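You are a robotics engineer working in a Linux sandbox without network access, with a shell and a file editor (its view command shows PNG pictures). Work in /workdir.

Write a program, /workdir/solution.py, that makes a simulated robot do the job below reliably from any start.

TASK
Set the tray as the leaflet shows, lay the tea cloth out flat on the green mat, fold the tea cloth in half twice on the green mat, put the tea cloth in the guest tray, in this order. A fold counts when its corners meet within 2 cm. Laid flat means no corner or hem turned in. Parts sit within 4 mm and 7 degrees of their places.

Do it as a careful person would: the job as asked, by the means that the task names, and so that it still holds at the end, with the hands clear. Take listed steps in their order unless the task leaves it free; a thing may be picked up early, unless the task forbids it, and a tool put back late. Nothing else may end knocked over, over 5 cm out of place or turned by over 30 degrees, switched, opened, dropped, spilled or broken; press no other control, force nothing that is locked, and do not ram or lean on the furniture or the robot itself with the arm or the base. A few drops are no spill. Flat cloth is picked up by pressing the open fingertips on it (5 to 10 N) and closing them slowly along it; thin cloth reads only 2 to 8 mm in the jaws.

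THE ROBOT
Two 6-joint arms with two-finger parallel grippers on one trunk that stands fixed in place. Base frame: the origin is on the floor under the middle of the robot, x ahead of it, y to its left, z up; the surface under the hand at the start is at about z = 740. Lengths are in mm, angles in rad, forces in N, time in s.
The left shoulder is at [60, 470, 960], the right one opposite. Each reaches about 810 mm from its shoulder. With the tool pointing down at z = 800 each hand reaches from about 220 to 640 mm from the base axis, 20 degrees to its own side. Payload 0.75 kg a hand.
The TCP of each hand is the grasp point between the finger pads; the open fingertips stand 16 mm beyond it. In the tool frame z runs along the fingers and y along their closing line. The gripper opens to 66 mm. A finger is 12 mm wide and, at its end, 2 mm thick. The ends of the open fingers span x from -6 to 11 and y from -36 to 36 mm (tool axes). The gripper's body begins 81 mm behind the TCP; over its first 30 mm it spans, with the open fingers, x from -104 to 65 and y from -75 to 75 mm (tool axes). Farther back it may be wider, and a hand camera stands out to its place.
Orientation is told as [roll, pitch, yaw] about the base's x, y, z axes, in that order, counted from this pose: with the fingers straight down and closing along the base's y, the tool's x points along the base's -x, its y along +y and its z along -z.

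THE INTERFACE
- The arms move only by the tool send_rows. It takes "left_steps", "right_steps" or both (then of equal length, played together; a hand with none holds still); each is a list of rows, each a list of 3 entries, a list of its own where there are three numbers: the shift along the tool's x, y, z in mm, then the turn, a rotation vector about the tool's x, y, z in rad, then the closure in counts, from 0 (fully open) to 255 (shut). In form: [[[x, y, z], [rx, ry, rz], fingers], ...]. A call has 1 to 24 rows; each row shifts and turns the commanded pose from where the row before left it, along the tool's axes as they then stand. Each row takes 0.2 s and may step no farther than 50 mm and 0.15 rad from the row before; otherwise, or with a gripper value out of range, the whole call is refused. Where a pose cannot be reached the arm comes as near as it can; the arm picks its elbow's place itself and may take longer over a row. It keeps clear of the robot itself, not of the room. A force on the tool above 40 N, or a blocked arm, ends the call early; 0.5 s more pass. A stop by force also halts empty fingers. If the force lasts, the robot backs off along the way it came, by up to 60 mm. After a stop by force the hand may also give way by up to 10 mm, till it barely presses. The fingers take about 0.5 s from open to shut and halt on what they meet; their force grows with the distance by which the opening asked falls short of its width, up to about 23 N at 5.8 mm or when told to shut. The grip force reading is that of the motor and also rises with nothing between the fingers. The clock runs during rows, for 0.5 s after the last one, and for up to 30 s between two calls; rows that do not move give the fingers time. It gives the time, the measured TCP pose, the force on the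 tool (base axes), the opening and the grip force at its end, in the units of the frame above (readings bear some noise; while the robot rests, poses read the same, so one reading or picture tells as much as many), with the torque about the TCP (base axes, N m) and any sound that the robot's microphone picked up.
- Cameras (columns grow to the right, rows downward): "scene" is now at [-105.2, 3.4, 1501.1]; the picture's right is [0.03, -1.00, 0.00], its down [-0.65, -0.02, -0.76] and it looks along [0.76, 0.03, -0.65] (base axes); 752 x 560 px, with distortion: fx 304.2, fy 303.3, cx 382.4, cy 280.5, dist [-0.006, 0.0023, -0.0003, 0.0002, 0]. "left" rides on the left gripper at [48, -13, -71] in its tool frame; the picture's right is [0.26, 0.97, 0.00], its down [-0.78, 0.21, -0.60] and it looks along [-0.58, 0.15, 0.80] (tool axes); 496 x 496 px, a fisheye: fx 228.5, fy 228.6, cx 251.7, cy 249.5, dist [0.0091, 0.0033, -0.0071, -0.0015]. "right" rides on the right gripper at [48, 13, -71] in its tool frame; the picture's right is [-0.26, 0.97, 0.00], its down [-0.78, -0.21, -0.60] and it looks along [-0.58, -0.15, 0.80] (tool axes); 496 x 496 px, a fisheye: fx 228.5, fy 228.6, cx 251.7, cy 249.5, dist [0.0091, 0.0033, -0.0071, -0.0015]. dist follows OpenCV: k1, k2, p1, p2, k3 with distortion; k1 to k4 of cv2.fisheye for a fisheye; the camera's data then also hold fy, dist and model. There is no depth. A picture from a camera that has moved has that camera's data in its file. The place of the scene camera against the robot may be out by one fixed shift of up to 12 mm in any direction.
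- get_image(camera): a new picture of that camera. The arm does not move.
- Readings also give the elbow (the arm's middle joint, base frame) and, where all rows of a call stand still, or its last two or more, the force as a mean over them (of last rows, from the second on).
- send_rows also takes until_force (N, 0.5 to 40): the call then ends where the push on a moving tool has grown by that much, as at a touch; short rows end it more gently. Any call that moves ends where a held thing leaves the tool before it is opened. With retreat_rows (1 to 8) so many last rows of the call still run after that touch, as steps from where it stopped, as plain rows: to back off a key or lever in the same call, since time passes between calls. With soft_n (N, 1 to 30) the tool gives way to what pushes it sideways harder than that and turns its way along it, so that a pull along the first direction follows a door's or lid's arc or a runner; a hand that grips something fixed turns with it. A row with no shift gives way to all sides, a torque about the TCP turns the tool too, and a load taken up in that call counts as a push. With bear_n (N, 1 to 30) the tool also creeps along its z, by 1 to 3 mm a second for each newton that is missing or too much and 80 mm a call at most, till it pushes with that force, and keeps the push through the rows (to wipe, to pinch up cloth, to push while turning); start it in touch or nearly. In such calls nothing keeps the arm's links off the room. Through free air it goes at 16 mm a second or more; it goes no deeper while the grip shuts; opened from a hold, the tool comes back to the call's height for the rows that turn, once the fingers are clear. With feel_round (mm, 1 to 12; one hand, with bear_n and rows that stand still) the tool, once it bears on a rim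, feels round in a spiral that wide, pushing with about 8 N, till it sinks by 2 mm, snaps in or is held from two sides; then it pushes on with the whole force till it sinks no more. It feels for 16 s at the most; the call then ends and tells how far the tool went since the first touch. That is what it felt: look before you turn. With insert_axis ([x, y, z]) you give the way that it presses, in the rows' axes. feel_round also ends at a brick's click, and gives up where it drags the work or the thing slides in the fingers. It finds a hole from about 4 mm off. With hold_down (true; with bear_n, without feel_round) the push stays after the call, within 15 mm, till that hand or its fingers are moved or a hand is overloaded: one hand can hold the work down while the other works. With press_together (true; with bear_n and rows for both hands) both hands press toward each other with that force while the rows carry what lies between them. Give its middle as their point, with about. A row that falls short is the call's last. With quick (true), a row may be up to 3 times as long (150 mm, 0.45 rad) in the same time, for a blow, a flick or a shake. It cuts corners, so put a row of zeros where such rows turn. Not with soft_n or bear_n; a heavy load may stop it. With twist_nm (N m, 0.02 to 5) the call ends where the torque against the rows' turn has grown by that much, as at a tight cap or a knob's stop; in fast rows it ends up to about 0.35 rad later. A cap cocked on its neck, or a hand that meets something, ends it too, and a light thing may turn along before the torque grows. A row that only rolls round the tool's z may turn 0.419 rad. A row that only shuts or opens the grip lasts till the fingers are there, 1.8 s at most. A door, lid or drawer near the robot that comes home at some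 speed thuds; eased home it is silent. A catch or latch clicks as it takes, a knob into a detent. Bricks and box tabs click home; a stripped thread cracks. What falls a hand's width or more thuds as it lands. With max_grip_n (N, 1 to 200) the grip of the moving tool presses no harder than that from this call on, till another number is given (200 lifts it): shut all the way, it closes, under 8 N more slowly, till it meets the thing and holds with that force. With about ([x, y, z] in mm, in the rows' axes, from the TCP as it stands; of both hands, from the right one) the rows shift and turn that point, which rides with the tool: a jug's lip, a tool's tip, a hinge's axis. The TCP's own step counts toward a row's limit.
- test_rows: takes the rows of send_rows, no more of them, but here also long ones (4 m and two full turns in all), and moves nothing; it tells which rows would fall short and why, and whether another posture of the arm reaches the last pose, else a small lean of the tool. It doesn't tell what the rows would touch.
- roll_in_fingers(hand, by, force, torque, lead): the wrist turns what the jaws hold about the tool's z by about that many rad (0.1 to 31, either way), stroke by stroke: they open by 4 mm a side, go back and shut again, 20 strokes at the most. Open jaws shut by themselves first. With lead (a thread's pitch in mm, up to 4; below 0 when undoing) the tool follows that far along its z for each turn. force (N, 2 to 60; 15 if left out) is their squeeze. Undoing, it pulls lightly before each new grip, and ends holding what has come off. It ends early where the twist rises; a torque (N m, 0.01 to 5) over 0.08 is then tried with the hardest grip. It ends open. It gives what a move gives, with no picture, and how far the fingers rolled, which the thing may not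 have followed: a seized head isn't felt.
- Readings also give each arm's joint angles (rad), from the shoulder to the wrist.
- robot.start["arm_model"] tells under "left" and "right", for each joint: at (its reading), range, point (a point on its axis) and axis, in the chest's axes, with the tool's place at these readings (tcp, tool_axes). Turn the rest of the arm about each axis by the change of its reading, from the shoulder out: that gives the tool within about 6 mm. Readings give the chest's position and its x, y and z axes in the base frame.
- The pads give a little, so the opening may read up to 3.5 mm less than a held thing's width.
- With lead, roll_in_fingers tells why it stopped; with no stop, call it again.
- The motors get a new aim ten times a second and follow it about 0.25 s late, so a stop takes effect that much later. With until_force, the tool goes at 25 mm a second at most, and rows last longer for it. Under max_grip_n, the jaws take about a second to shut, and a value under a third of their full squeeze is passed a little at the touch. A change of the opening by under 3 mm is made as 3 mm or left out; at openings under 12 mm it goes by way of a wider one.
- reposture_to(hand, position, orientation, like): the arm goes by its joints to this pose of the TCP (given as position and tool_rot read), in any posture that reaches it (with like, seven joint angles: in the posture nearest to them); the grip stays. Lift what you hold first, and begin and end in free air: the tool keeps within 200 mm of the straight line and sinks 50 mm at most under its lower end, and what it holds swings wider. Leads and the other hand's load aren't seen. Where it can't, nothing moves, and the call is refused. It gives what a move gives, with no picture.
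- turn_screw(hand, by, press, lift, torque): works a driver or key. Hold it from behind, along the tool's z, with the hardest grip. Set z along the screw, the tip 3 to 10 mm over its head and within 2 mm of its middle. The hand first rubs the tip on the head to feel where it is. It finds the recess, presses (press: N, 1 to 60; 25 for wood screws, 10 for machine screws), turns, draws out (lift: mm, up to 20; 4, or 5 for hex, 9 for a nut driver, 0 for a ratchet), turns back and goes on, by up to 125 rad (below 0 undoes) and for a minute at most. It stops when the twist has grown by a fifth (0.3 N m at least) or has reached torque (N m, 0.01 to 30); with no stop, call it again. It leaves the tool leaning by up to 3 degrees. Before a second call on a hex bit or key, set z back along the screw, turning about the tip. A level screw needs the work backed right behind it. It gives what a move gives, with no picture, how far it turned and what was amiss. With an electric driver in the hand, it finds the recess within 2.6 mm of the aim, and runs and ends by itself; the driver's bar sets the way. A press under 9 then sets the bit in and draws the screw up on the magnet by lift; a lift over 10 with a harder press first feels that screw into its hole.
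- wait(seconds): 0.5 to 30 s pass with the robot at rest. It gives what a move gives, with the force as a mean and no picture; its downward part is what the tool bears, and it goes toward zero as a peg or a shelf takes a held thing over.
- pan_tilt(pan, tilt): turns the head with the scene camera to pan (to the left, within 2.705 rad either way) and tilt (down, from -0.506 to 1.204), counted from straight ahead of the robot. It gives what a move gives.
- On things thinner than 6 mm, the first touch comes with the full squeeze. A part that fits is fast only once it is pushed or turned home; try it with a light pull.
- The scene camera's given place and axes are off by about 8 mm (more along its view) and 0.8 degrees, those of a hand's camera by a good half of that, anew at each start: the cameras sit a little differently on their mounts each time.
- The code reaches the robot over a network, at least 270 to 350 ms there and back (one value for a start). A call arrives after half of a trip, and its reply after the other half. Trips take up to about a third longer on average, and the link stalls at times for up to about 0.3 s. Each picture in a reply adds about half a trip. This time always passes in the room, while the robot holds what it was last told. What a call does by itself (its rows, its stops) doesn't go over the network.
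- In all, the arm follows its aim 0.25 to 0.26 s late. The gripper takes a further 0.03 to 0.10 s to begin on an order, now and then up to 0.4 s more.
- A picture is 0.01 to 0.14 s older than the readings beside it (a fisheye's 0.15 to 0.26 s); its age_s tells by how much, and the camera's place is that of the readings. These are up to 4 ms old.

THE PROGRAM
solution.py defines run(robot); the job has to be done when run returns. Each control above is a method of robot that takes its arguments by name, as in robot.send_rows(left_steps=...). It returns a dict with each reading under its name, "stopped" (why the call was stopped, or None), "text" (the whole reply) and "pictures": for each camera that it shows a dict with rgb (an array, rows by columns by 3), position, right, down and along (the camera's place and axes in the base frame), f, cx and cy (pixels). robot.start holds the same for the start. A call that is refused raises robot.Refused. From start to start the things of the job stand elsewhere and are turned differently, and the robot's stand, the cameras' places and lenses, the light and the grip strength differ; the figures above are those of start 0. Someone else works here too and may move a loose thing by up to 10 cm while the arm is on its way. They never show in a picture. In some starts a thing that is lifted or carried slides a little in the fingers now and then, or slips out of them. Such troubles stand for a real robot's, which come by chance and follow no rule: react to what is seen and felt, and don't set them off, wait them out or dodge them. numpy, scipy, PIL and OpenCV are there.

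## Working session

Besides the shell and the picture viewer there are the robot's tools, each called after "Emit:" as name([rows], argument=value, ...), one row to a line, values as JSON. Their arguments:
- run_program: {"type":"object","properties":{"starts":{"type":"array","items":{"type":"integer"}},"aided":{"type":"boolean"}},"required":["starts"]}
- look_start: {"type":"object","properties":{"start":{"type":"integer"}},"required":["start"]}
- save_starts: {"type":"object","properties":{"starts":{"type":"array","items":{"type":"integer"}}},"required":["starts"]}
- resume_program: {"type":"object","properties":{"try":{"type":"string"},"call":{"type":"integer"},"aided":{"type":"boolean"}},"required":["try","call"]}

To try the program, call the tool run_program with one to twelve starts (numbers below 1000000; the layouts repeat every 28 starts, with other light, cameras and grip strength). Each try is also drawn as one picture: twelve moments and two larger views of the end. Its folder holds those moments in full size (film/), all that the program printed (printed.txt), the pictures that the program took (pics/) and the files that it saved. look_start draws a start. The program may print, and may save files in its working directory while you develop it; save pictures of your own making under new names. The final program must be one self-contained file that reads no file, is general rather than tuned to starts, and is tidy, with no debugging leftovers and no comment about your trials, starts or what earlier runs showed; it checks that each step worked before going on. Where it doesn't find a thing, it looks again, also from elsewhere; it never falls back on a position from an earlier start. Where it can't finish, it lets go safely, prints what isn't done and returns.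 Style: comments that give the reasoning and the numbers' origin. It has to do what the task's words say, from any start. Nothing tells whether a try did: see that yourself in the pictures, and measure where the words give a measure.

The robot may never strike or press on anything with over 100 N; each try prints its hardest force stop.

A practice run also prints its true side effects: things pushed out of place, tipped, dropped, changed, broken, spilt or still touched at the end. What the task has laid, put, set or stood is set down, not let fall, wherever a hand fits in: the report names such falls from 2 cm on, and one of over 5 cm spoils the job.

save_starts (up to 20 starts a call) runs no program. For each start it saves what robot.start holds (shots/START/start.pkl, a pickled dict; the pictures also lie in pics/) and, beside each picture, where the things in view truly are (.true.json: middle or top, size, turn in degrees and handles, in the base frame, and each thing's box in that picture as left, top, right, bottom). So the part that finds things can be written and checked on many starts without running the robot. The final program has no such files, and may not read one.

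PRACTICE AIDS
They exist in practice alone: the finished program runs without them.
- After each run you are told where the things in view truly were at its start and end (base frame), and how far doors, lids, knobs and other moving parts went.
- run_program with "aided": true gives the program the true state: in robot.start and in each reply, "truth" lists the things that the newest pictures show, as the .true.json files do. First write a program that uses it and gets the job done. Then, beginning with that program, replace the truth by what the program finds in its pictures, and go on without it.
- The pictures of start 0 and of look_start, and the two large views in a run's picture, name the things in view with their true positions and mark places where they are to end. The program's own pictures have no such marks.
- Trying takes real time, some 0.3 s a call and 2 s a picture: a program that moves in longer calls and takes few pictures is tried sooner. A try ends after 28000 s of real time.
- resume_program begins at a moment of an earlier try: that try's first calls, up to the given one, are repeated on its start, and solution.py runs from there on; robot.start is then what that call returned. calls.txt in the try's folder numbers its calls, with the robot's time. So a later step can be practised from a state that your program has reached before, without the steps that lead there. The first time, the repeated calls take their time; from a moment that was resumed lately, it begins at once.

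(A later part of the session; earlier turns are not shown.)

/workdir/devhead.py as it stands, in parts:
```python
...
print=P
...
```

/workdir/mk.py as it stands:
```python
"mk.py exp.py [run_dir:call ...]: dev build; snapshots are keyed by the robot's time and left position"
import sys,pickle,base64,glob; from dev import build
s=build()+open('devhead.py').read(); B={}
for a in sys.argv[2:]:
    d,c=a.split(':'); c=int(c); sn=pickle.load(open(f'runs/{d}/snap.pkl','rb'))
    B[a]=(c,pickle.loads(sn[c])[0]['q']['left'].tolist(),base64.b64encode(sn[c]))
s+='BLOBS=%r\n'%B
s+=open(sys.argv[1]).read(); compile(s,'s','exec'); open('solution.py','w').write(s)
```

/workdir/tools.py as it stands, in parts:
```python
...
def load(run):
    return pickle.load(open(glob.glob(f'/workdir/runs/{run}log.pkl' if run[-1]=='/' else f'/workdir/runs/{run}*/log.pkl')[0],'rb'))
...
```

```bash
cd /workdir && cat devhead.py exp/common2.py exp/e62.py go.sh; cat src/30_calibration.py
```

```text
# ---- dev harness
import pickle as _pk, sys as _sys, time as _time, traceback as _tb, base64 as _b64
np.set_printoptions(precision=1,suppress=True,linewidth=220)
LOG=[]; _OUT=[]
def P(*a):
    _OUT.append('[%d] '%(len(LOG)-1+OFFSET[0])+' '.join(('%.2f'%x if isinstance(x,float) else str(x)) for x in a))
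OFFSET=[0]
class Rec:
    def __init__(s,robot): s._r=robot; s.start=robot.start; s.Refused=robot.Refused; LOG.append(('start',None,robot.start))
    def __getattr__(s,n):
        def f(**k):
            r=getattr(s._r,n)(**k); LOG.append((n,k,r))
            if r.get('stopped'): P('STOP',r['stopped'][:110])
            for l in r['text'].split('\n'):
                if 'reach' in l or 'sound' in l or 'short' in l: P('TEXT',l[:160])
            return r
        return f
def truth(name,arms=None):
    for n,k,r in LOG[::-1]:
        for t in r.get('truth') or []:
            if t['name']==name: return t
def tomine(arms,p):
    m=np.array(truth('green mat')['top'],float); p=np.array(p,float)
    return at(world(arms.calibration.value['mat'],p[...,:2]-m[:2]),p[...,2])
SNAP={}
def snap(arms,**extra):
    d={k:v for k,v in arms.__dict__.items() if k not in('robot','reply','calibration')}
    SNAP[len(LOG)-1+OFFSET[0]]=_pk.dumps((d,arms.calibration.value,dict(extra,gain=arms.calibration.gain))); P('SNAP')
def restore(robot,blob):
    d,v,extra=_pk.loads(_b64.b64decode(blob)); a=Arms.__new__(Arms); a.__dict__.update(d); a.robot=robot
    a.calibration=Calibration(v['mat'],v['tray']); a.calibration.value=v; a.calibration.gain=extra.get('gain',{}); return a,extra
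def harness(f):
    def go(robot):
        t=_time.time()
        try: f(Rec(robot))
        except Exception: P(_tb.format_exc())
        finally:
            P('real',_time.time()-t); open('out.txt','w').write('\n'.join(_OUT)+'\n'); _pk.dump(LOG,open('log.pkl','wb')); _pk.dump(SNAP,open('snap.pkl','wb'))
    return go
def cl(A,tag=''):
    A.look('scene'); t=truth('tea cloth'); P('CLOTH',tag,np.array(t['own_corners']).astype(int).tolist(),t['lies_open'],t['top_z'],{k:v for k,v in t.items() if k not in('name','centre','corners','top_z','own_corners','lies_open')}); return tomine(A,t['own_corners'])
def err(A,h,pose,tag=''): p,R=A.pose(h); P(tag,h,'err',p-pose[0],np.degrees(turn_of(R@pose[1].T)),'F',A.force[h],'w',A.opening[h],A.reply[h+'_grasp_force'],A.reply['time'])

def resume(robot):
    "the snapshot whose left joints are those of robot.start"
    st=robot.start
    if 'left_position' not in st: st=robot.wait(seconds=0.5); OFFSET[1:]=[1]
    a=Arms.__new__(Arms); a.q={}; a.opening={}; a.force={}; a._read(st)
    k=min(BLOBS,key=lambda k:abs(np.array(BLOBS[k][1])-a.q['left']).max()); OFFSET[0]=BLOBS[k][0]; P('RESUME',k)
    A,extra=restore(robot,BLOBS[k][2]); A._read(st); return A,extra
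def sides_of(c): c=np.array(c,float)[:,:2]; return norm(c-np.roll(c,-1,0)).round().astype(int).tolist()
def gaps():
    c=np.array(truth('tea cloth')['own_corners'],float); d=[norm(c[i,:2]-c[j,:2]) for i,j in ((0,1),(3,2),(0,3),(1,2),(0,2),(1,3))]
    return np.round(d).astype(int).tolist()
def traced(name):
    def f(self,*a,**k):
        P('>',name,*[x for x in a if isinstance(x,(bool,str,Trouble,np.bool_))],*[{h:c.tip.round().tolist() for h,c in x.items()} for x in a if isinstance(x,dict) and isinstance(list(x.values())[0],Corner)],*([{h:(p[0][0][:2].round().tolist(),(p[-1][0]-p[0][0])[:2].round().tolist()) for h,p in a[0].items()}] if name=='stroke' else []))
        self.last=name; return getattr(Cloth,name)(self,*a,**k)
    return f
class Dev(Cloth):
    last='in'
    def survey(J):
        s=Cloth.survey(J); t=truth('tea cloth'); LOG[-1][1]['survey']=J.last[:6]; c=s.square()
        P('SURVEY',J.last,'t',int(J.arms.reply['time']),'area %.2f'%(s.area/9e4),'lack %.1f'%J.lack_of(s,c) if c else 'box %d %d'%tuple(s.size),t['lies_open'],t['top_z'],np.array(t['own_corners']).astype(int).tolist(),gaps()); snap(J.arms,things=J.room.things)
        if J.arms.reply['time']>globals().get('LIMIT',1e9): raise TimeoutError
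        return s
    def bear_down(J,poses,force):
        r=Cloth.bear_down(J,poses,force); A=J.arms
        if J.last[:6] in('first_','second','into_t','out_of'):
            P('press',*[(h[0],'x %.1f y %.1f z %.1f roll %.1f tilt %.0f F %.0f up %.0f'%(*((A.pose(h)[0]-p)@R)[:2],(A.pose(h)[0]-p)[2],np.degrees(A.pose(h)[1][2,1]),np.degrees(np.arccos(-R[2,2])),A.force[h][2],r[h])) for h,(p,R) in poses.items()])
        return r
    def pinch(J,poses,opening,*a,**k):
        if J.last[:6]=='first_':
            C=tomine(J.arms,truth('tea cloth')['own_corners']); P('aim off',[round(float((C[np.argsort(norm(C-p))[:2]].mean(0)-p)@R[:,1]),1) for p,R in poses.values()])
        r=Cloth.pinch(J,poses,opening,*a,**k); P('pinched',[J.arms.opening[h] for h in poses]); return r
    def strip(J,shape):
        J.measured=None; r=Cloth.strip(J,shape); P('strip',r,J.measured); return r
    def packet(J,shape,yaw):
        J.measured=None; r=Cloth.packet(J,shape,yaw); P('packet',r,J.measured); return r
    def pick_end(J,place):
        r=Cloth.pick_end(J,place); C=st(J.arms,'picked'); p,R=J.arms.pose('right'); h=np.argsort(norm(C-p))[:2]; P('tilt',r,'in hand',((C[h]-p)@R).round().tolist()); return r
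    def see_foot(J,goal):
        r=Cloth.see_foot(J,goal); LOG[-1][1]['survey']='foot'; C=tomine(J.arms,truth('tea cloth')['own_corners']); P('foot goal',goal,'seen',r,'%.2f'%r[2],'true',C.round().astype(int).tolist(),gaps()[:4]); return r
    def see_corners(J,view,foot):
        r=Cloth.see_corners(view,foot); LOG[-1][1]['survey']='corners'; C=tomine(J.arms,truth('tea cloth')['own_corners']); P('corners seen',r.round().tolist(),'true',C.round().astype(int).tolist(),gaps()[:4]); return r
for n in ('recover','out_of_basket','draw_out','hang_and_lay','stroke','first_fold','second_fold','into_tray'): setattr(Dev,n,traced(n))
def job(A,extra={}):
    room=Room(); room.put('tray',A.calibration.value['tray'],TRAY_SIZE,TRAY_TOP); room.things.update(extra.get('things',{})); return Dev(A,room)
print=P
def st(A,tag,pics=False):
    A.look('scene'); LOG[-1][1]['survey']=tag; t=truth('tea cloth'); c=tomine(A,t['own_corners']); ps=[A.pose(h)[0] for h in HANDS]
    P(tag,'tips',np.round(ps).astype(int).tolist(),'w',[A.opening[h] for h in HANDS],'C',c.round().astype(int).tolist(),gaps()[:4],t['top_z'])
    if pics: A.look('left'); A.look('right')
    return c
def tc(A,tag,pics=()):
    A.look('scene'); LOG[-1][1]['survey']=tag; t=truth('tea cloth'); C=tomine(A,t['own_corners'])
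    P(tag,[A.pose(h)[0].round().astype(int).tolist() for h in HANDS],[A.opening[h] for h in HANDS],C.round().astype(int).tolist(),gaps()[:4],t['top_z'])
    for h in pics: A.look(h)
    return C
def scoop_axes(yaw,tilt):
    "fingers swung toward yaw, closing in that plane; camera on the right of yaw... "
    return tool_axes(yaw-np.pi/2,tilt,yaw)
def scoop_pose(xy,z,yaw,tilt,w):
    R=scoop_axes(yaw,tilt); up=R[:,1]*np.sign(R[2,1]); return at(xy,z)+up*w/2,R
def tp(A,name):
    t=truth(name); c=tomine(A,t['centre']); c[2]=t['foot_top_z'][0]; return c,t['tilt'],t['foot_top_z'][1]
def ptraced(name):
    def f(self,*a,**k):
        P('>',name,'t',int(self.arms.reply['time']),*[x.name if isinstance(x,Part) else x for x in a if isinstance(x,(str,Part,Trouble))])
        if self.arms.reply['time']>globals().get('LIMIT',1e9): raise TimeoutError
        return getattr(Setting,name)(self,*a,**k)
    return f
_measure=Part.measure
def measure(part,view,spot,rise=1.0,lean=0.02):
    r=_measure(part,view,spot,rise,lean); LOG[-1][1]['survey']=part.name; LOG[-1][1]['guess']=spot; LOG[-1][1]['mode']=(rise,lean); c,tilt,top=tp(ARMS[0],part.name); c[2]=(c[2]+top-part.height)/2
    P('measure',part.name,(rise,lean),'true',c,'tilt',tilt,'guess',spot-c,'seen',r and (r[0]-c,round(np.degrees(r[1]))),part.inliers)
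    if FALLBACK and norm(c-spot)<20 and (r is None or (norm(r[0]-c)>(5 if rise>1 else 4) or lean>.1)): return c,np.radians(tilt)
    return r
FALLBACK=True
Part.measure=measure; ARMS=[]
class DevS(Setting):
    def survey(J,part):
        Setting.survey(J,part); P('survey',{p.name:((s-tp(J.arms,p.name)[0]).round().tolist(),tp(J.arms,p.name)[1]) for p,s in J.spots.items()}); snap(J.arms,things=J.room.things,spots={p.name:s for p,s in J.spots.items()},done=[p.name for p in J.done])
    def check_grip(J,hand,part):
        A=J.arms; A.look(hand); p,R=A.pose(hand); c,tilt,top=tp(A,part.name); P('grip',hand,A.opening[hand],'tilt %.2f'%np.arccos(-R[2,2]),'in hand',(c-p)@R,'part',c,tilt); Setting.check_grip(J,hand,part)
    def release(J,hand,part,spot):
        A=J.arms; A.look(hand); c,tilt,top=tp(A,part.name); P('release',hand,'F',A.force[hand],'off',c-spot,tilt,top); Setting.release(J,hand,part,spot)
for n in ('recover','relay','seat','take','carry'): setattr(DevS,n,ptraced(n))
def setting(A,extra={}):
    ARMS[:]=[A]; room=Room(); room.put('tray',A.calibration.value['tray'],TRAY_SIZE,TRAY_TOP); room.things.update(extra.get('things',{})); J=DevS(A,room); byname={p.name:p for p in PARTS}
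    J.spots={byname[n]:s for n,s in extra.get('spots',{}).items()}; J.done=[byname[n] for n in extra.get('done',[])]; return J
def layout(robot):
    c=[t for t in robot.start['truth'] if t['name']=='bamboo basket']
    return min(BASKETS,key=lambda k:norm(np.array(BASKETS[k])-c[0]['centre'][:2])) if c else 7
BASKETS={0:(418,321),1:(386,236),2:(368,294),3:(369,230),4:(385,255),5:(374,207),6:(383,272),8:(382,160),9:(378,328),10:(401,279),11:(394,220),12:(373,202),13:(379,234),14:(394,307),15:(348,253),16:(390,286),17:(387,272),18:(399,380),19:(368,185),20:(394,311),21:(380,235),22:(363,362),23:(356,79),24:(383,172),25:(348,158),26:(367,235),27:(422,222)}

@harness
def run(robot):
    lay=layout(robot); A=Arms(robot); calibrate(A); P('layout',lay,'t',A.reply['time'])
    if lay in (0,3,10,11,15,23):
        J=setting(A); J.set_tray(); A.park(); A.look('scene')
        P('DONE',A.reply['time'],{p.name:((tp(A,p.name)[0]-J.seat_of(p)[0]).round(1).tolist(),tp(A,p.name)[1]) for p in PARTS}); return
    J=job(A); t=A.calibration.value['tray']
    J.room.put('mug',np.r_[world(t,[103,-50]),0],(60,60),860.,30.); J.room.put('bowl',np.r_[world(t,[103,50]),0],(60,60),780.,30.)
    J.fold_and_stow(); P('DONE',gaps(),local(J.tray,J.survey().place)-COMPARTMENT)
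#!/bin/bash
# go.sh exp.py 'PARAMS' snaps...
f=$1; p=$2; shift 2; (echo "$p"; cat $f) > /tmp/cur.py; python3 mk.py /tmp/cur.py "$@"

# ------------------------------------------------------------- calibration
# The readings are off by degrees, but in a steady way: each joint has an offset, each
# arm's foot and each camera a small shift. These are fitted at the start, together with
# the places of mat and tray, so that the edges of mat, tray and fingertips fall where
# the pictures show them. All later work is done in the frame that results.

MAT_SIZE = np.array([380.0, 400.0])
TRAY_SIZE = np.array([300.0, 206.0])
TRAY_TOP = TABLE + 16.0
TRAY_FLOOR = TABLE + 6.0
COMPARTMENT = np.array([-47.0, 0.0])    # the middle of the cloth's place, in the tray's axes
COMPARTMENT_SIZE = 190.0
# A fingertip's outline in the tool frame, with y counted outward from its pad: the
# tip's two corners, a point up its back and one up its pad. Triangulated from hand
# pictures at several openings; the finger on the camera's side comes first.
FINGERTIP = np.array([
    [[8.43, 0.48, 17.97], [-1.24, 0.02, 16.33], [13.38, 12.06, -7.6], [-12.37, 3.21, -11.6]],
    [[8.45, 0.11, 16.77], [-1.44, -0.07, 16.35], [12.49, 14.37, -7.6], [-11.76, 2.85, -11.6]]])
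TIP = np.array([3.5, 0.0, 16.5])    # the middle between the fingertips

# What is fitted, and how far (mm, rad) it is expected to lie from the given value.
ARM_SPREAD = np.r_[0.02, 0.02, 0.02, 0.05, 0.05, 0.06,     # joint offsets
                   5, 5, 4, 0.005, 0.005,                  # the foot's shift and lean
                   4, 4, 4, 0.005, 0.005, 0.005]           # the camera on its mount
SPREAD = {"left": ARM_SPREAD, "right": ARM_SPREAD, "scene": np.r_[9, 9, 9, 0.01, 0.01, 0.01],
          "mat": np.r_[40, 40, 0.1], "tray": np.r_[40, 40, 0.1]}
# The surfaces that meet at each kind of edge, and over how many pixels.
BORDERS = {"mat": (is_mat, is_table, 4), "tray": (is_wood, is_table, 4), "fingers": (is_finger, is_lit, 3)}


class Calibration:
    def __init__(self, mat, tray):
        self.guess = {name: np.zeros(len(spread)) for name, spread in SPREAD.items()}
        self.guess.update(mat=np.array(mat, float), tray=np.array(tray, float))
        self.value = {name: guess.copy() for name, guess in self.guess.items()}
        self.sightings = []
        self.gain = {}

    def tool(self, hand, q):
        """True TCP and tool axes at read joint angles."""
        x = self.value[hand]
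        position, axes = forward(hand, q + x[:6])[:2]
        lean = turn([x[9], x[10], 0])
        return SHOULDER[hand] + x[6:9] + lean @ (position - SHOULDER[hand]), lean @ axes

    def joints(self, hand, position, axes):
        """The joint readings at which the tool truly has this pose; None if out of reach."""
        x = self.value[hand]
        back = turn([x[9], x[10], 0]).T
        q = inverse(hand, SHOULDER[hand] + back @ (position - SHOULDER[hand] - x[6:9]), back @ axes)
        if q is None or (q - x[:6] < JOINT_LOW).any() or (q - x[:6] > JOINT_HIGH).any():
            return None
        return q - x[:6]

    def mount(self, hand):
        x = self.value[hand]
        return MOUNT[hand][0] + x[11:14], turn(x[14:17]) @ MOUNT[hand][1]

    def place(self, view):
        """Give a view its true position and axes."""
        if view.name in HANDS:
            view.tcp, view.tool = self.tool(view.name, view.joints)
            shift, axes = self.mount(view.name)
            view.position, view.axes = view.tcp + view.tool @ shift, view.tool @ axes
        else:
            x = self.value["scene"]
            view.position, view.axes = view.given_position + x[:3], turn(x[3:]) @ view.given_axes
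        return view

    def _edges(self, kind, view):
        """The model's edges as (from, to), each with its surface on the left as seen."""
        if kind == "fingers":
            lines = []
            for s in (1.0, -1.0):
                near, far, back, pad = (FINGERTIP[int(s == SIDE[view.name])] + [0, view.opening / 2, 0]) * [1, s, 1]
                lines += [np.array(line)[::int(s)] for line in ((back, near), (near, far), (far, pad))]
            return view.tcp + np.array(lines) @ view.tool.T
        corners = rectangle(self.value[kind], MAT_SIZE if kind == "mat" else TRAY_SIZE)
        lines = at(np.stack([corners, np.roll(corners, -1, 0)], 1), TABLE)
        if kind == "mat":
            return lines[[0, 2, 3]]     # the leaflet may stand on the far edge
        facing = np.cross(lines[:, 1] - lines[:, 0], view.position - lines[:, 0])[:, 2] < 0
        lines[~facing, :, 2] = TRAY_TOP
        return lines

    def balance(self, views):
        """Take one camera's colour cast and exposure from the middle of the mat."""
        points = at(world(self.value["mat"], np.mgrid[-130:130:10, -130:130:10].reshape(2, -1).T), TABLE)
        colours = np.concatenate([view.colours(points) for view in views])
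        green = (colours[:, 1] > 50) & (colours[:, 1] > colours[:, 0]) & (colours[:, 1] > colours[:, 2])
        if green.sum() > 100:
            gain = self.gain[views[0].name] = np.float32(MAT_COLOUR / np.median(colours[green], 0))
            for view in views:
                view.image *= gain

    def add(self, view, kinds):
        for kind in kinds:
            pixels, normals = border(view.image, *BORDERS[kind])
            rays = view.rays(pixels)
            self.sightings.append((view, kind, rays, unit(view.rays(pixels + normals) - rays)))

    def _match(self, sighting, gate):
        """The border points within gate (rad) of a model edge that runs their way, and which."""
        view, kind, rays, normals = sighting
        lines = self._edges(kind, self.place(view)) - view.position
        planes = unit(np.cross(lines[:, 0], lines[:, 1]))
        seen = rays @ view.axes.T
        across = np.cross(planes[None], seen[:, None])
        span = lines[:, 1] - lines[:, 0]
        share = -(across * lines[:, 0]).sum(-1) / ((across * span).sum(-1) + 1e-12)
        ahead = ((lines[:, 0] + share[..., None] * span) * seen[:, None]).sum(-1) > 0
        margin = 0.12 if kind == "fingers" else 0.04
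        fits = ahead & (abs(share - 0.5) < 0.5 - margin) & (normals @ view.axes.T @ planes.T > 0.85)
        miss = np.where(fits, abs(seen @ planes.T), np.inf)
        good = miss.min(1) < gate
        return view, kind, rays[good], miss.argmin(1)[good]

    def _misses(self, match):
        view, kind, rays, which = match
        lines = self._edges(kind, self.place(view)) - view.position
        return (rays @ view.axes.T * unit(np.cross(lines[:, 0], lines[:, 1]))[which]).sum(1)

    def solve(self, spreads=SPREAD, gates=(0.2, 0.12, 0.06, 0.03, 0.015, 0.008, 0.006, 0.006)):
        """Gauss-Newton with a gate that narrows. Uses up the sightings, and returns the number
        of points that fit, by camera and kind."""
        first = dict(zip(spreads, np.cumsum([0] + [len(s) for s in spreads.values()])))
        spread = np.concatenate(list(spreads.values()))
        for gate in gates:
            # Other wood lies near the tray, so it is matched only once the mat has been.
            matches = [self._match(s, gate) for s in self.sightings if s[1] != "tray" or gate < 0.1]
            matches = [m for m in matches if len(m[3]) > 5]
            for _ in range(2):
                normal = np.eye(len(spread))
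                slope = np.concatenate([self.value[n] - self.guess[n] for n in spreads]) / spread
                for match in matches:
                    miss = self._misses(match)
                    jacobian = np.zeros((len(miss), len(spread)))
                    for name in (match[0].name, match[1]):
                        for i, step in enumerate(spreads.get(name, ())):
                            self.value[name][i] += 1e-3 * step
                            jacobian[:, first[name] + i] = (self._misses(match) - miss) / 1e-3
                            self.value[name][i] -= 1e-3 * step
                    # Points along one edge share their errors: an edge counts as 10 points at most.
                    counts = np.bincount(match[3])[match[3]]
                    weight = np.minimum(1, 10 / counts) / ((gate / 3) ** 2 + miss ** 2)
                    normal += jacobian.T @ (weight[:, None] * jacobian)
                    slope += jacobian.T @ (weight * miss)
                change = -np.linalg.solve(normal, slope) * spread
                for name in spreads:
                    self.value[name] += change[first[name]:first[name] + len(spreads[name])]
        fitted, self.sightings = {}, []
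        for view, kind, rays, _ in matches:
            fitted[view.name, kind] = fitted.get((view.name, kind), 0) + len(rays)
        return fitted

    def follow_tray(self, view):
        """Fit the tray's place anew from one picture: it is loose, and its recesses leave little play."""
        tray = self.value["tray"]
        if view.name == "scene":
            rough = find_mat_and_tray(view)[1]      # good to 15 mm
            if rough is None or norm(rectangle(rough, TRAY_SIZE) - rectangle(tray, TRAY_SIZE)).max() < 22:
                return
            tray[:] = rough
        self.guess["tray"] = tray.copy()
        self.add(view, ["tray"])
        self.solve({"tray": np.r_[8, 8, 0.02]}, (0.06, 0.03, 0.015, 0.008))


def box_of(outline):
    """Place (x, y, yaw within 45 degrees) and size of the smallest rectangle round an outline."""
    centre, size, angle = cv2.minAreaRect(np.asarray(outline, np.float32))
    yaw = wrap(np.radians(angle), np.pi / 2)
    swapped = abs(wrap(np.radians(angle) - yaw, np.pi)) > 1
    return np.r_[centre, yaw], np.array(size[::-1] if swapped else size)


def find_mat_and_tray(scene):
    """Rough places of mat and tray in a scene picture; None for what is not there."""
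    plan = Plan(scene, (500, 0), (700, 1500), TABLE, 3.0)
    mat = tray = None
    for outline in plan.blobs(opened(is_mat(plan.image), 5), 0.5 * MAT_SIZE.prod())[:1]:
        mat, size = box_of(outline)
        mat[:2] = world(mat, (MAT_SIZE - size) / 2)     # measured from the near right corner
    least = 0.25
    for outline in plan.blobs(opened(is_wood(plan.image), 5), 0.6 * TRAY_SIZE.prod()):
        place, size = box_of(outline)
        if size[1] > size[0]:
            place[2], size = wrap(place[2] + np.pi / 2, np.pi), size[::-1]
        misfit = abs(np.log(size / TRAY_SIZE)).max()
        if misfit < least:
            tray, least = place, misfit
    return mat, tray
```

```bash
cd /workdir && ls runs | tail -14 && grep -h "STOP" runs/084*/out.txt | sort | uniq -c | head; cat > t20.py <<'E'
import pickle,glob
for d in sorted(glob.glob('runs/084*')):
    try: L=pickle.load(open(d+'/log.pkl','rb'))
    except Exception as e: print(d,e); continue
    for i,(n,k,r) in enumerate(L):
        if r.get('stopped'): print(d,i,len(k.get('left_steps') or k.get('right_steps')),repr(r['stopped'][:200]),'|',r['text'][:260].replace('\n',' / '))
E
timeout 300 python3 t20.py 2>&1 | head -20; cat sm.py; cat mk.py
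```

```text
083_start8
083_start9
084_start1
084_start14
084_start17
084_start18
084_start21
084_start28
084_start31
084_start38
084_start39
084_start43
084_start51
084_start9
      1 [121] STOP stopped in row 3 (right hand): the force on the tool changed by as much as was asked; the commanded pose now l
      1 [125] STOP stopped in row 8 (left hand): the held thing left the tool; the commanded pose is now the measured one
      1 [130] STOP stopped in row 4 (left hand): the force on the tool changed by as much as was asked; the commanded pose now li
      1 [143] STOP stopped in row 8 (right hand): the held thing left the tool; the commanded pose is now the measured one
      1 [148] STOP stopped in row 3 (right hand): the force on the tool changed by as much as was asked; the commanded pose now l
      1 [154] STOP stopped in row 3 (right hand): the force on the tool changed by as much as was asked; the commanded pose now l
      1 [172] STOP stopped in row 3 (right hand): the force on the tool changed by as much as was asked; the commanded pose now l
      1 [179] STOP stopped in row 4 (left hand): the force on the tool changed by as much as was asked; the commanded pose now li
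      1 [61] STOP stopped in row 5 (right hand): the held thing left the tool; the commanded pose is now the measured one
      1 [70] STOP stopped in row 2 (left hand): the force on the tool changed by as much as was asked; the commanded pose now li
runs/084_start18 61 5 'stopped in row 5 (right hand): the held thing left the tool; the commanded pose is now the measured one' | time: 119.7 / left_position: [315.2, 200.0, 778.6] / left_tool_rot: [-0.047, -0.309, -0.019] / left_contact_force: [0.3, 0.6, 0.0] / left_ft_torque: [-0.09, 0.03, -0.04] / left_grip_width: 2.6 / left_grasp_force: 25.9 / left_joint angles: [0.927, 0.358, 0.0, 2.208, -0.562, 
runs/084_start21 125 8 'stopped in row 8 (left hand): the held thing left the tool; the commanded pose is now the measured one' | time: 274.7 / left_position: [367.0, 39.2, 761.6] / left_tool_rot: [-0.004, -0.321, -0.876] / left_contact_force: [0.4, 1.2, 6.0] / left_ft_torque: [0.07, 0.08, -0.01] / left_grip_width: 13.7 / left_grasp_force: 3.5 / left_joint angles: [0.96, 0.71, 0.0, 1.581, -0.045, 0.53
runs/084_start21 130 6 "stopped in row 4 (left hand): the force on the tool changed by as much as was asked; the commanded pose now lies on the row's line, as far along as the tool got" | time: 290.3 / left_position: [491.3, 47.6, 1048.0] / left_tool_rot: [-0.011, -0.391, -0.77] / left_contact_force: [-1.9, 2.1, -1.6] / left_ft_torque: [0.04, 0.05, -0.03] / left_grip_width: 4.8 / left_grasp_force: 32.6 / left_joint angles: [0.771, 0.7, 0.0, 0.595, 0.01, 1.45
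runs/084_start21 154 6 "stopped in row 3 (right hand): the force on the tool changed by as much as was asked; the commanded pose now lies on the row's line, as far along as the tool got" | time: 357.5 / left_position: [490.7, 53.9, 1046.9] / left_tool_rot: [0.183, -0.434, -1.766] / left_contact_force: [-2.9, 2.5, -2.1] / left_ft_torque: [-0.03, -0.02, 0.0] / left_grip_width: 5.3 / left_grasp_force: 4.2 / left_joint angles: [0.674, 0.672, 0.0, 0.67, 0.29, 1.42
runs/084_start21 179 17 "stopped in row 4 (left hand): the force on the tool changed by as much as was asked; the commanded pose now lies on the row's line, as far along as the tool got" | time: 421.5 / left_position: [431.9, 50.3, 1088.8] / left_tool_rot: [0.033, -0.365, -1.424] / left_contact_force: [-3.7, 4.3, -2.9] / left_ft_torque: [-0.09, -0.03, -0.02] / left_grip_width: 3.8 / left_grasp_force: 5.4 / left_joint angles: [0.778, 0.583, 0.0, 0.656, 0.188, 
runs/084_start43 84 13 "stopped in row 3 (left hand): the force on the tool changed by as much as was asked; the commanded pose now lies on the row's line, as far along as the tool got" | time: 181.9 / left_position: [386.6, 17.3, 1082.2] / left_tool_rot: [0.072, -0.283, -1.365] / left_contact_force: [-3.0, 4.5, -3.0] / left_ft_torque: [-0.06, -0.03, -0.03] / left_grip_width: 2.7 / left_grasp_force: 33.1 / left_joint angles: [0.927, 0.602, 0.0, 0.628, 0.054,
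runs/084_start9 70 5 "stopped in row 2 (left hand): the force on the tool changed by as much as was asked; the commanded pose now lies on the row's line, as far along as the tool got" | time: 148.2 / left_position: [490.9, 109.4, 1042.8] / left_tool_rot: [0.071, -0.276, -0.579] / left_contact_force: [-1.7, 0.4, -1.0] / left_ft_torque: [-0.03, -0.03, 0.01] / left_grip_width: 2.2 / left_grasp_force: 33.6 / left_joint angles: [0.737, 0.586, 0.0, 0.792, -0.115
runs/084_start9 92 8 'stopped in row 8 (right hand): the held thing left the tool; the commanded pose is now the measured one' | time: 198.5 / left_position: [316.0, 100.3, 756.6] / left_tool_rot: [0.014, -0.288, -1.416] / left_contact_force: [0.2, -0.8, 4.2] / left_ft_torque: [0.04, 0.05, -0.01] / left_grip_width: 14.1 / left_grasp_force: 4.7 / left_joint angles: [0.909, 0.562, 0.0, 1.902, 0.3, 0.43
runs/084_start9 97 4 "stopped in row 3 (left hand): the force on the tool changed by as much as was asked; the commanded pose now lies on the row's line, as far along as the tool got" | time: 214.5 / left_position: [497.0, 121.3, 1044.0] / left_tool_rot: [0.042, -0.246, -1.527] / left_contact_force: [-4.0, 2.3, -1.3] / left_ft_torque: [0.01, -0.08, 0.05] / left_grip_width: 2.9 / left_grasp_force: 32.4 / left_joint angles: [0.614, 0.667, 0.0, 0.639, 0.168, 
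runs/084_start9 121 5 "stopped in row 3 (right hand): the force on the tool changed by as much as was asked; the commanded pose now lies on the row's line, as far along as the tool got" | time: 276.2 / left_position: [494.3, 108.1, 1046.2] / left_tool_rot: [0.054, -0.241, -1.12] / left_contact_force: [-3.2, 1.1, -1.2] / left_ft_torque: [-0.07, -0.04, -0.01] / left_grip_width: 2.6 / left_grasp_force: 33.2 / left_joint angles: [0.675, 0.642, 0.0, 0.674, 0.054,
runs/084_start9 143 8 'stopped in row 8 (right hand): the held thing left the tool; the commanded pose is now the measured one' | time: 327.6 / left_position: [346.3, 120.3, 755.7] / left_tool_rot: [-0.019, -0.278, -2.358] / left_contact_force: [-0.8, 0.0, 2.0] / left_ft_torque: [0.0, -0.07, 0.0] / left_grip_width: 12.5 / left_grasp_force: 2.7 / left_joint angles: [0.763, 0.686, 0.0, 1.644, 0.365, 0.8
runs/084_start9 148 6 "stopped in row 3 (right hand): the force on the tool changed by as much as was asked; the commanded pose now lies on the row's line, as far along as the tool got" | time: 343.4 / left_position: [490.6, 110.9, 1042.7] / left_tool_rot: [0.197, -0.231, -2.288] / left_contact_force: [1.7, -0.7, 1.6] / left_ft_torque: [0.09, 0.07, -0.04] / left_grip_width: 3.8 / left_grasp_force: 33.3 / left_joint angles: [0.609, 0.677, 0.0, 0.634, 0.246, 1
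runs/084_start9 172 21 "stopped in row 3 (right hand): the force on the tool changed by as much as was asked; the commanded pose now lies on the row's line, as far along as the tool got" | time: 411.6 / left_position: [490.0, 94.4, 1082.1] / left_tool_rot: [0.101, -0.337, -1.267] / left_contact_force: [-4.3, 2.1, -2.9] / left_ft_torque: [-0.06, -0.04, 0.02] / left_grip_width: 2.6 / left_grasp_force: 32.9 / left_joint angles: [0.684, 0.614, 0.0, 0.62, 0.096, 1
"sm.py run [start]: short account"
import sys,glob,re
for d in sorted(glob.glob(f'runs/{sys.argv[1]}_start*'),key=lambda d:int(d.split('start')[1])):
    if len(sys.argv)>2 and d.split('start')[1] not in sys.argv[2].split(','): continue
    o=[]
    for l in open(d+'/out.txt'):
        m=re.match(r'\[(\d+)\] (.*)',l)
        if not m:
            if 'Error' in l or 'Trouble' in l: o.append('!!'+l.strip()[:70])
            continue
        n,t=m.groups(); w=t.split()
        if w[0]=='SURVEY':
            k=re.search(r'area (\S+) (lack (\S+)|box \d+ \d+) (\S+)',t); g=eval(t[t.rindex('['):])
            o.append('%s%s'%(k[4][1:] if k[4][0]=='0' else k[4],'/L'+k[3] if k[3] else '')+(str(g).replace(' ','') if w[1] in('second_fold','into_tray') else str(sorted(g)[:2]).replace(' ','') if w[1]=='first_fold' else '')+('@'+n if w[1] in ('first_fold','second_fold') else ''))
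        elif w[0]=='>': o.append({'hang_and_lay':'H'+''.join(x[0] for x in w[2:4]),'stroke':'s','out_of_basket':'B','draw_out':'D','first_fold':'F1','second_fold':'F2','into_tray':'T','recover':'R(%s@%s)'%(' '.join(w[2:])[-38:],n)}.get(w[1],w[1]))
        elif w[0] in('strip','packet') and w[1]=='None': o.append('no-'+w[0])
        elif w[0] in('DONE','real'): o.append(t)
    print(d[5:],' '.join(o))
"mk.py exp.py [run_dir:call ...]: dev build; snapshots are keyed by the robot's time and left position"
import sys,pickle,base64,glob; from dev import build
s=build()+open('devhead.py').read(); B={}
for a in sys.argv[2:]:
    d,c=a.split(':'); c=int(c); sn=pickle.load(open(f'runs/{d}/snap.pkl','rb'))
    B[a]=(c,pickle.loads(sn[c])[0]['q']['left'].tolist(),base64.b64encode(sn[c]))
s+='BLOBS=%r\n'%B
s+=open(sys.argv[1]).read(); compile(s,'s','exec'); open('solution.py','w').write(s)
```

```bash
cd /workdir && for s in 9 18 21 14; do echo == $s; cut -c1-200 runs/084_start$s/out.txt | grep -v SNAP | head -60; done
```

```text
== 9
[28] layout 9 t 41.30
[30] SURVEY in t 49 area 0.27 box 163 183 0.33 791.00 [[295, 403, 750], [313, 234, 749], [448, 244, 745], [450, 422, 745]] [170, 178, 156, 135, 221, 233]
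[32] SURVEY in t 51 area 0.27 box 163 183 0.33 791.00 [[295, 403, 750], [313, 234, 749], [448, 244, 745], [450, 422, 745]] [170, 178, 156, 135, 221, 233]
[32] > out_of_basket
[38] press ('l', 'x 0.3 y -0.2 z 1.5 roll 0.2 tilt 0 F 8 up 0')
[41] pinched [2.6]
[44] press ('l', 'x -5.4 y 0.5 z 4.0 roll 0.1 tilt 18 F 4 up -2')
[48] SURVEY out_of_basket t 99 area 0.59 box 264 301 0.60 774.00 [[271, 205, 744], [395, -27, 742], [402, 141, 742], [434, 308, 745]] [263, 170, 193, 168, 146, 337]
[48] > hang_and_lay True True {'left': [247.0, 164.0], 'right': [392.0, -33.0]}
[59] pinched [2.2, 0.0]
[68] pinched [8.3]
[70] STOP stopped in row 2 (left hand): the force on the tool changed by as much as was asked; the commanded pose now li
[82] SURVEY hang_and_lay t 179 area 0.64 box 257 273 0.68 778.00 [[313, 139, 741], [357, -98, 741], [492, -134, 741], [516, 127, 741]] [241, 262, 203, 140, 326, 276]
[82] > hang_and_lay True True {'left': [306.0, 132.0], 'right': [332.0, -138.0]}
[92] STOP stopped in row 8 (right hand): the held thing left the tool; the commanded pose is now the measured one
[95] pinched [2.9, 3.8]
[97] STOP stopped in row 3 (left hand): the force on the tool changed by as much as was asked; the commanded pose now li
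[109] SURVEY hang_and_lay t 245 area 0.58 box 250 269 0.62 774.00 [[327, 154, 741], [333, -60, 741], [435, -139, 741], [529, 116, 741]] [214, 272, 206, 129, 312, 263]
[109] > hang_and_lay True True {'left': [301.0, 148.0], 'right': [311.0, -107.0]}
[119] pinched [2.6, 3.8]
[121] STOP stopped in row 3 (right hand): the force on the tool changed by as much as was asked; the commanded pose now l
[134] SURVEY hang_and_lay t 308 area 0.54 box 220 274 0.59 776.00 [[352, 155, 745], [327, -53, 741], [429, -124, 741], [545, 100, 741]] [209, 252, 201, 124, 289, 266]
[134] > hang_and_lay True True {'left': [354.0, 148.0], 'right': [312.0, -110.0]}
[143] STOP stopped in row 8 (right hand): the held thing left the tool; the commanded pose is now the measured one
[146] pinched [3.8, 4.8]
[148] STOP stopped in row 3 (right hand): the force on the tool changed by as much as was asked; the commanded pose now l
[161] SURVEY hang_and_lay t 381 area 0.49 box 215 246 0.54 780.00 [[348, 134, 741], [343, -43, 741], [439, -99, 741], [523, 116, 741]] [177, 231, 176, 111, 250, 240]
[161] > hang_and_lay True False {'left': [349.0, 126.0], 'right': [327.0, -103.0]}
[170] pinched [2.6, 4.2]
[172] STOP stopped in row 3 (right hand): the force on the tool changed by as much as was asked; the commanded pose now l
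[185] SURVEY hang_and_lay t 449 area 0.44 box 180 282 0.48 778.00 [[306, 142, 741], [320, -71, 741], [408, -120, 741], [454, 126, 741]] [213, 250, 149, 101, 281, 238]
[185] Traceback (most recent call last):
  File "solution.py", line 2336, in go
    try: f(Rec(robot))
         ~^^^^^^^^^^^^
  File "solution.py", line 2445, in run
    J.fold_and_stow(); P('DONE',gaps(),local(J.tray,J.survey().place)-COMPARTMENT)
    ~~~~~~~~~~~~~~~^^
  File "solution.py", line 2285, in fold_and_stow
    shape = self.spread()
  File "solution.py", line 1700, in spread
    shape = self.survey()
  File "solution.py", line 2366, in survey
    if J.arms.reply['time']>globals().get('LIMIT',1e9): raise TimeoutError
                                                        ^^^^^^^^^^^^^^^^^^
TimeoutError

[185] real 1230.74
== 18
[28] layout 18 t 39.70
[30] SURVEY in t 48 area 0.27 box 162 182 0.32 791.00 [[301, 433, 750], [359, 273, 749], [487, 315, 745], [446, 488, 745]] [170, 178, 155, 135, 220, 232]
[32] SURVEY in t 50 area 0.27 box 162 182 0.32 791.00 [[301, 433, 750], [359, 273, 749], [487, 315, 745], [446, 488, 745]] [170, 178, 155, 135, 220, 232]
[32] > out_of_basket
[38] press ('l', 'x 1.1 y 0.3 z -0.2 roll -0.1 tilt 0 F 6 up -1')
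[41] pinched [9.6]
[46] press ('l', 'x -1.8 y 2.1 z 0.6 roll 0.9 tilt 18 F 5 up -6')
[50] SURVEY out_of_basket t 94 area 0.58 box 241 340 0.59 778.00 [[282, 212, 741], [480, -9, 741], [439, 273, 757], [389, 358, 745]] [297, 99, 181, 285, 168, 378]
[50] > hang_and_lay True True {'left': [278.0, 210.0], 'right': [476.0, -8.0]}
[61] STOP stopped in row 5 (right hand): the held thing left the tool; the commanded pose is now the measured one
[61] > recover a move was stopped in row 5 (right hand): the held thing left the tool
[61] trying again: a move was stopped in row 5 (right hand): the held thing left the tool
[66] SURVEY recover t 130 area 0.57 box 238 340 0.57 776.00 [[273, 211, 755], [459, -7, 744], [439, 273, 757], [389, 359, 745]] [287, 99, 188, 281, 177, 373]
[66] > hang_and_lay True True {'left': [280.0, 211.0], 'right': [458.0, -5.0]}
[79] pinched [2.9, 0.0]
[89] pinched [2.0]
[89] > recover the tea cloth can't be lifted from where it is held
[89] trying again: the tea cloth can't be lifted from where it is held
[94] SURVEY recover t 189 area 0.53 box 236 310 0.55 773.00 [[297, 98, 763], [466, -110, 741], [468, 177, 744], [425, 266, 743]] [268, 99, 211, 287, 188, 378]
[94] > hang_and_lay False True {'left': [584.0, 178.0], 'right': [461.0, -108.0]}
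[105] pinched [2.9, 5.2]
[115] SURVEY hang_and_lay t 246 area 0.51 box 227 294 0.53 780.00 [[406, -111, 744], [640, -138, 741], [578, 102, 741], [489, 175, 743]] [236, 115, 298, 248, 274, 348]
[115] > hang_and_lay True True {'left': [486.0, 176.0], 'right': [410.0, -110.0]}
[125] pinched [2.3, 2.3]
[137] SURVEY hang_and_lay t 308 area 0.84 box 294 295 0.85 766.00 [[306, -135, 741], [526, -124, 747], [587, 146, 741], [307, 149, 749]] [220, 280, 284, 277, 397, 350]
[137] > hang_and_lay True True {'left': [308.0, 149.0], 'right': [305.0, -139.0]}
[147] pinched [2.3, 2.3]
[158] SURVEY hang_and_lay t 365 area 0.85 box 299 292 0.86 762.00 [[325, -130, 741], [547, -112, 750], [584, 172, 741], [312, 157, 752]] [223, 272, 287, 286, 398, 357]
[158] > hang_and_lay True True {'left': [325.0, -133.0], 'right': [551.0, -110.0]}
[173] pinched [2.3, 2.6]
[173] > recover the tea cloth can't be lifted from where it is held
[173] trying again: the tea cloth can't be lifted from where it is held
[179] SURVEY recover t 408 area 0.61 box 318 215 0.64 777.00 [[287, -17, 747], [516, 1, 748], [591, 188, 741], [305, 192, 752]] [230, 286, 210, 201, 367, 285]
[179] Traceback (most recent call last):
  File "solution.py", line 2336, in go
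    try: f(Rec(robot))
         ~^^^^^^^^^^^^
  File "solution.py", line 2445, in run
    J.fold_and_stow(); P('DONE',gaps(),local(J.tray,J.survey().place)-COMPARTMENT)
    ~~~~~~~~~~~~~~~^^
  File "solution.py", line 2285, in fold_and_stow
    shape = self.spread()
  File "solution.py", line 1700, in spread
    shape = self.survey()
  File "solution.py", line 2366, in survey
    if J.arms.reply['time']>globals().get('LIMIT',1e9): raise TimeoutError
                                                        ^^^^^^^^^^^^^^^^^^
TimeoutError

[179] real 911.74
== 21
[28] layout 21 t 38.50
[30] SURVEY in t 46 area 0.27 box 162 182 0.32 791.00 [[308, 321, 750], [303, 151, 749], [438, 143, 745], [464, 318, 745]] [170, 177, 156, 135, 220, 232]
[32] SURVEY in t 48 area 0.27 box 163 182 0.32 791.00 [[308, 321, 750], [303, 151, 749], [438, 143, 745], [464, 318, 745]] [170, 177, 156, 135, 220, 232]
[32] > out_of_basket
[38] press ('l', 'x 0.7 y 2.2 z 1.0 roll 0.5 tilt 0 F 8 up -3')
[41] pinched [2.4]
[44] press ('l', 'x -5.7 y 1.8 z 5.5 roll 0.5 tilt 37 F 4 up -2')
[49] SURVEY out_of_basket t 99 area 0.44 box 203 314 0.46 779.00 [[299, 76, 741], [475, -130, 741], [453, 129, 745], [346, 211, 746]] [271, 135, 143, 260, 163, 365]
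[49] > hang_and_lay True True {'left': [295.0, 75.0], 'right': [470.0, -130.0]}
[62] pinched [3.6, 2.4]
[74] SURVEY hang_and_lay t 160 area 0.47 box 248 239 0.52 775.00 [[315, 64, 753], [336, -196, 741], [546, -90, 741], [415, 76, 743]] [261, 211, 101, 235, 278, 283]
[74] > hang_and_lay True True {'left': [322.0, 59.0], 'right': [334.0, -195.0]}
[86] pinched [4.6, 3.4]
[86] > recover the tea cloth can't be lifted from where it is held
[86] trying again: the tea cloth can't be lifted from where it is held
[91] SURVEY recover t 196 area 0.45 box 237 243 0.50 778.00 [[387, 72, 750], [398, -193, 741], [603, -94, 741], [462, 88, 745]] [265, 230, 77, 228, 272, 288]
[91] > hang_and_lay True True {'left': [386.0, 68.0], 'right': [392.0, -192.0]}
[102] pinched [3.8, 2.6]
[116] SURVEY hang_and_lay t 258 area 0.39 box 193 254 0.43 784.00 [[334, 76, 746], [344, -170, 743], [499, -128, 741], [378, 80, 744]] [246, 241, 44, 161, 262, 252]
[116] > hang_and_lay True True {'left': [332.0, 70.0], 'right': [330.0, -191.0]}
[125] STOP stopped in row 8 (left hand): the held thing left the tool; the commanded pose is now the measured one
[128] pinched [4.8, 2.2]
[130] STOP stopped in row 4 (left hand): the force on the tool changed by as much as was asked; the commanded pose now li
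[142] SURVEY hang_and_lay t 326 area 0.40 box 213 231 0.43 779.00 [[390, 44, 741], [377, -183, 749], [526, -62, 741], [360, 74, 746]] [227, 215, 42, 192, 172, 258]
[142] > hang_and_lay True True {'left': [328.0, 59.0], 'right': [371.0, -189.0]}
[152] pinched [5.5, 3.1]
[154] STOP stopped in row 3 (right hand): the force on the tool changed by as much as was asked; the commanded pose now l
[166] SURVEY hang_and_lay t 389 area 0.38 box 188 255 0.42 777.00 [[472, 14, 741], [342, -167, 747], [491, -100, 741], [361, 71, 746]] [223, 215, 125, 163, 116, 239]
[166] > hang_and_lay False False {'left': [307.0, 68.0], 'right': [486.0, -105.0]}
[177] pinched [4.1, 3.4]
[179] STOP stopped in row 4 (left hand): the force on the tool changed by as much as was asked; the commanded pose now li
[187] SURVEY hang_and_lay t 451 area 0.40 box 217 227 0.44 780.00 [[580, 14, 746], [435, -93, 741], [614, -176, 741], [633, 47, 741]] [180, 224, 62, 197, 193, 242]
[187] Traceback (most recent call last):
  File "solution.py", line 2336, in go
    try: f(Rec(robot))
         ~^^^^^^^^^^^^
  File "solution.py", line 2445, in run
    J.fold_and_stow(); P('DONE',gaps(),local(J.tray,J.survey().place)-COMPARTMENT)
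    ~~~~~~~~~~~~~~~^^
  File "solution.py", line 2285, in fold_and_stow
    shape = self.spread()
  File "solution.py", line 1700, in spread
    shape = self.survey()
  File "solution.py", line 2366, in survey
    if J.arms.reply['time']>globals().get('LIMIT',1e9): raise TimeoutError
                                                        ^^^^^^^^^^^^^^^^^^
TimeoutError

[187] real 1239.39
== 14
[28] layout 14 t 41.70
[30] SURVEY in t 49 area 0.28 box 163 183 0.32 791.00 [[312, 383, 750], [327, 214, 749], [462, 222, 745], [467, 399, 745]] [170, 177, 156, 135, 220, 232]
[32] SURVEY in t 51 area 0.28 box 163 183 0.32 791.00 [[312, 383, 750], [327, 214, 749], [462, 222, 745], [467, 399, 745]] [170, 177, 156, 135, 220, 232]
[32] > out_of_basket
[37] press ('l', 'x -0.4 y 0.0 z 0.1 roll 0.1 tilt 0 F 5 up -2')
[40] pinched [2.9]
[43] press ('l', 'x -1.7 y 0.7 z 1.7 roll 0.2 tilt 34 F 8 up -2')
[48] SURVEY out_of_basket t 103 area 0.54 box 270 264 0.55 777.00 [[275, 76, 741], [474, -125, 741], [487, 129, 748], [363, 205, 767]] [283, 145, 156, 254, 219, 348]
[48] > hang_and_lay True True {'left': [271.0, 75.0], 'right': [471.0, -127.0]}
[58] pinched [2.3, 2.4]
[71] SURVEY hang_and_lay t 170 area 0.78 box 282 292 0.83 772.00 [[312, 80, 742], [335, -202, 741], [545, -223, 742], [586, 73, 742]] [283, 299, 274, 211, 382, 372]
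[71] > hang_and_lay True True {'left': [308.0, 79.0], 'right': [333.0, -205.0]}
[80] pinched [2.2, 2.4]
[92] SURVEY hang_and_lay t 234 area 0.79 box 286 288 0.83 773.00 [[308, 78, 741], [333, -197, 742], [538, -223, 741], [589, 67, 741]] [276, 294, 281, 207, 379, 368]
[92] > hang_and_lay True True {'left': [588.0, 69.0], 'right': [304.0, 77.0]}
[102] pinched [2.3, 2.5]
[115] SURVEY hang_and_lay t 300 area 0.94 lack 1.6 0.97 754.00 [[298, -200, 743], [575, -209, 742], [599, 83, 742], [308, 92, 742]] [277, 291, 292, 293, 413, 402]
[115] > stroke {'left': ([321.0, 76.0], [-5.0, 6.0]), 'right': ([559.0, -193.0], [17.0, -7.0])}
[122] SURVEY stroke t 319 area 0.97 lack 0.3 1.00 747.00 [[293, -201, 746], [589, -209, 743], [600, 87, 742], [305, 95, 742]] [296, 295, 296, 296, 421, 416]
[122] > first_fold
[122] aim off [-3.4, 0.2]
[124] press ('l', 'x 0.4 y 1.9 z 1.2 roll 0.5 tilt 0 F 7 up -2') ('r', 'x -1.5 y -2.9 z 1.4 roll -0.6 tilt 0 F 8 up -2')
[127] pinched [9.4, 1.9]
[137] SURVEY first_fold t 368 area 0.49 box 152 313 0.51 755.00 [[470, -194, 743], [470, -178, 747], [457, 119, 747], [469, 106, 741]] [16, 18, 300, 297, 313, 284]
[137] strip [397.2 -36.5   0. ] (array([147.1, 139.4]), array([300.7, 315.4]))
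[137] > second_fold
[143] press ('l', 'x -3.2 y 0.1 z 2.5 roll 0.5 tilt 44 F 3 up -2')
[153] picked tips [[363, -140, 842], [436, -165, 747]] w [1.9, 3.8] C [[466, -180, 764], [459, -172, 762], [458, 103, 747], [469, 89, 741]] [11, 18, 269, 275] 846.00
[153] tilt 0.76 in hand [[-23.0, 6.0, -15.0], [-30.0, 1.0, -22.0]]
[160] foot goal [ 478.7 -104.5   -0. ] seen [ 443.  -120.9   -0. ] -0.01 true [[467, 45, 898], [463, 51, 897], [444, -123, 741], [444, -122, 743]] [7, 1, 169, 175]
[163] corners seen [[444.0, -104.0], [438.0, -107.0]] true [[444, -67, 857], [440, -60, 856], [446, -106, 741], [445, -105, 743]] [8, 1, 38, 46]
[173] SURVEY second_fold t 467 area 0.25 box 162 158 0.27 762.00 [[442, -112, 742], [440, -106, 759], [445, -106, 741], [445, -106, 743]] [6, 0, 7, 5, 7, 5]
[173] Traceback (most recent call last):
  File "solution.py", line 2336, in go
    try: f(Rec(robot))
         ~^^^^^^^^^^^^
  File "solution.py", line 2445, in run
    J.fold_and_stow(); P('DONE',gaps(),local(J.tray,J.survey().place)-COMPARTMENT)
    ~~~~~~~~~~~~~~~^^
  File "solution.py", line 2276, in fold_and_stow
    shape = self.survey()
  File "solution.py", line 2366, in survey
    if J.arms.reply['time']>globals().get('LIMIT',1e9): raise TimeoutError
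                                                        ^^^^^^^^^^^^^^^^^^
TimeoutError

[173] real 1061.16
```

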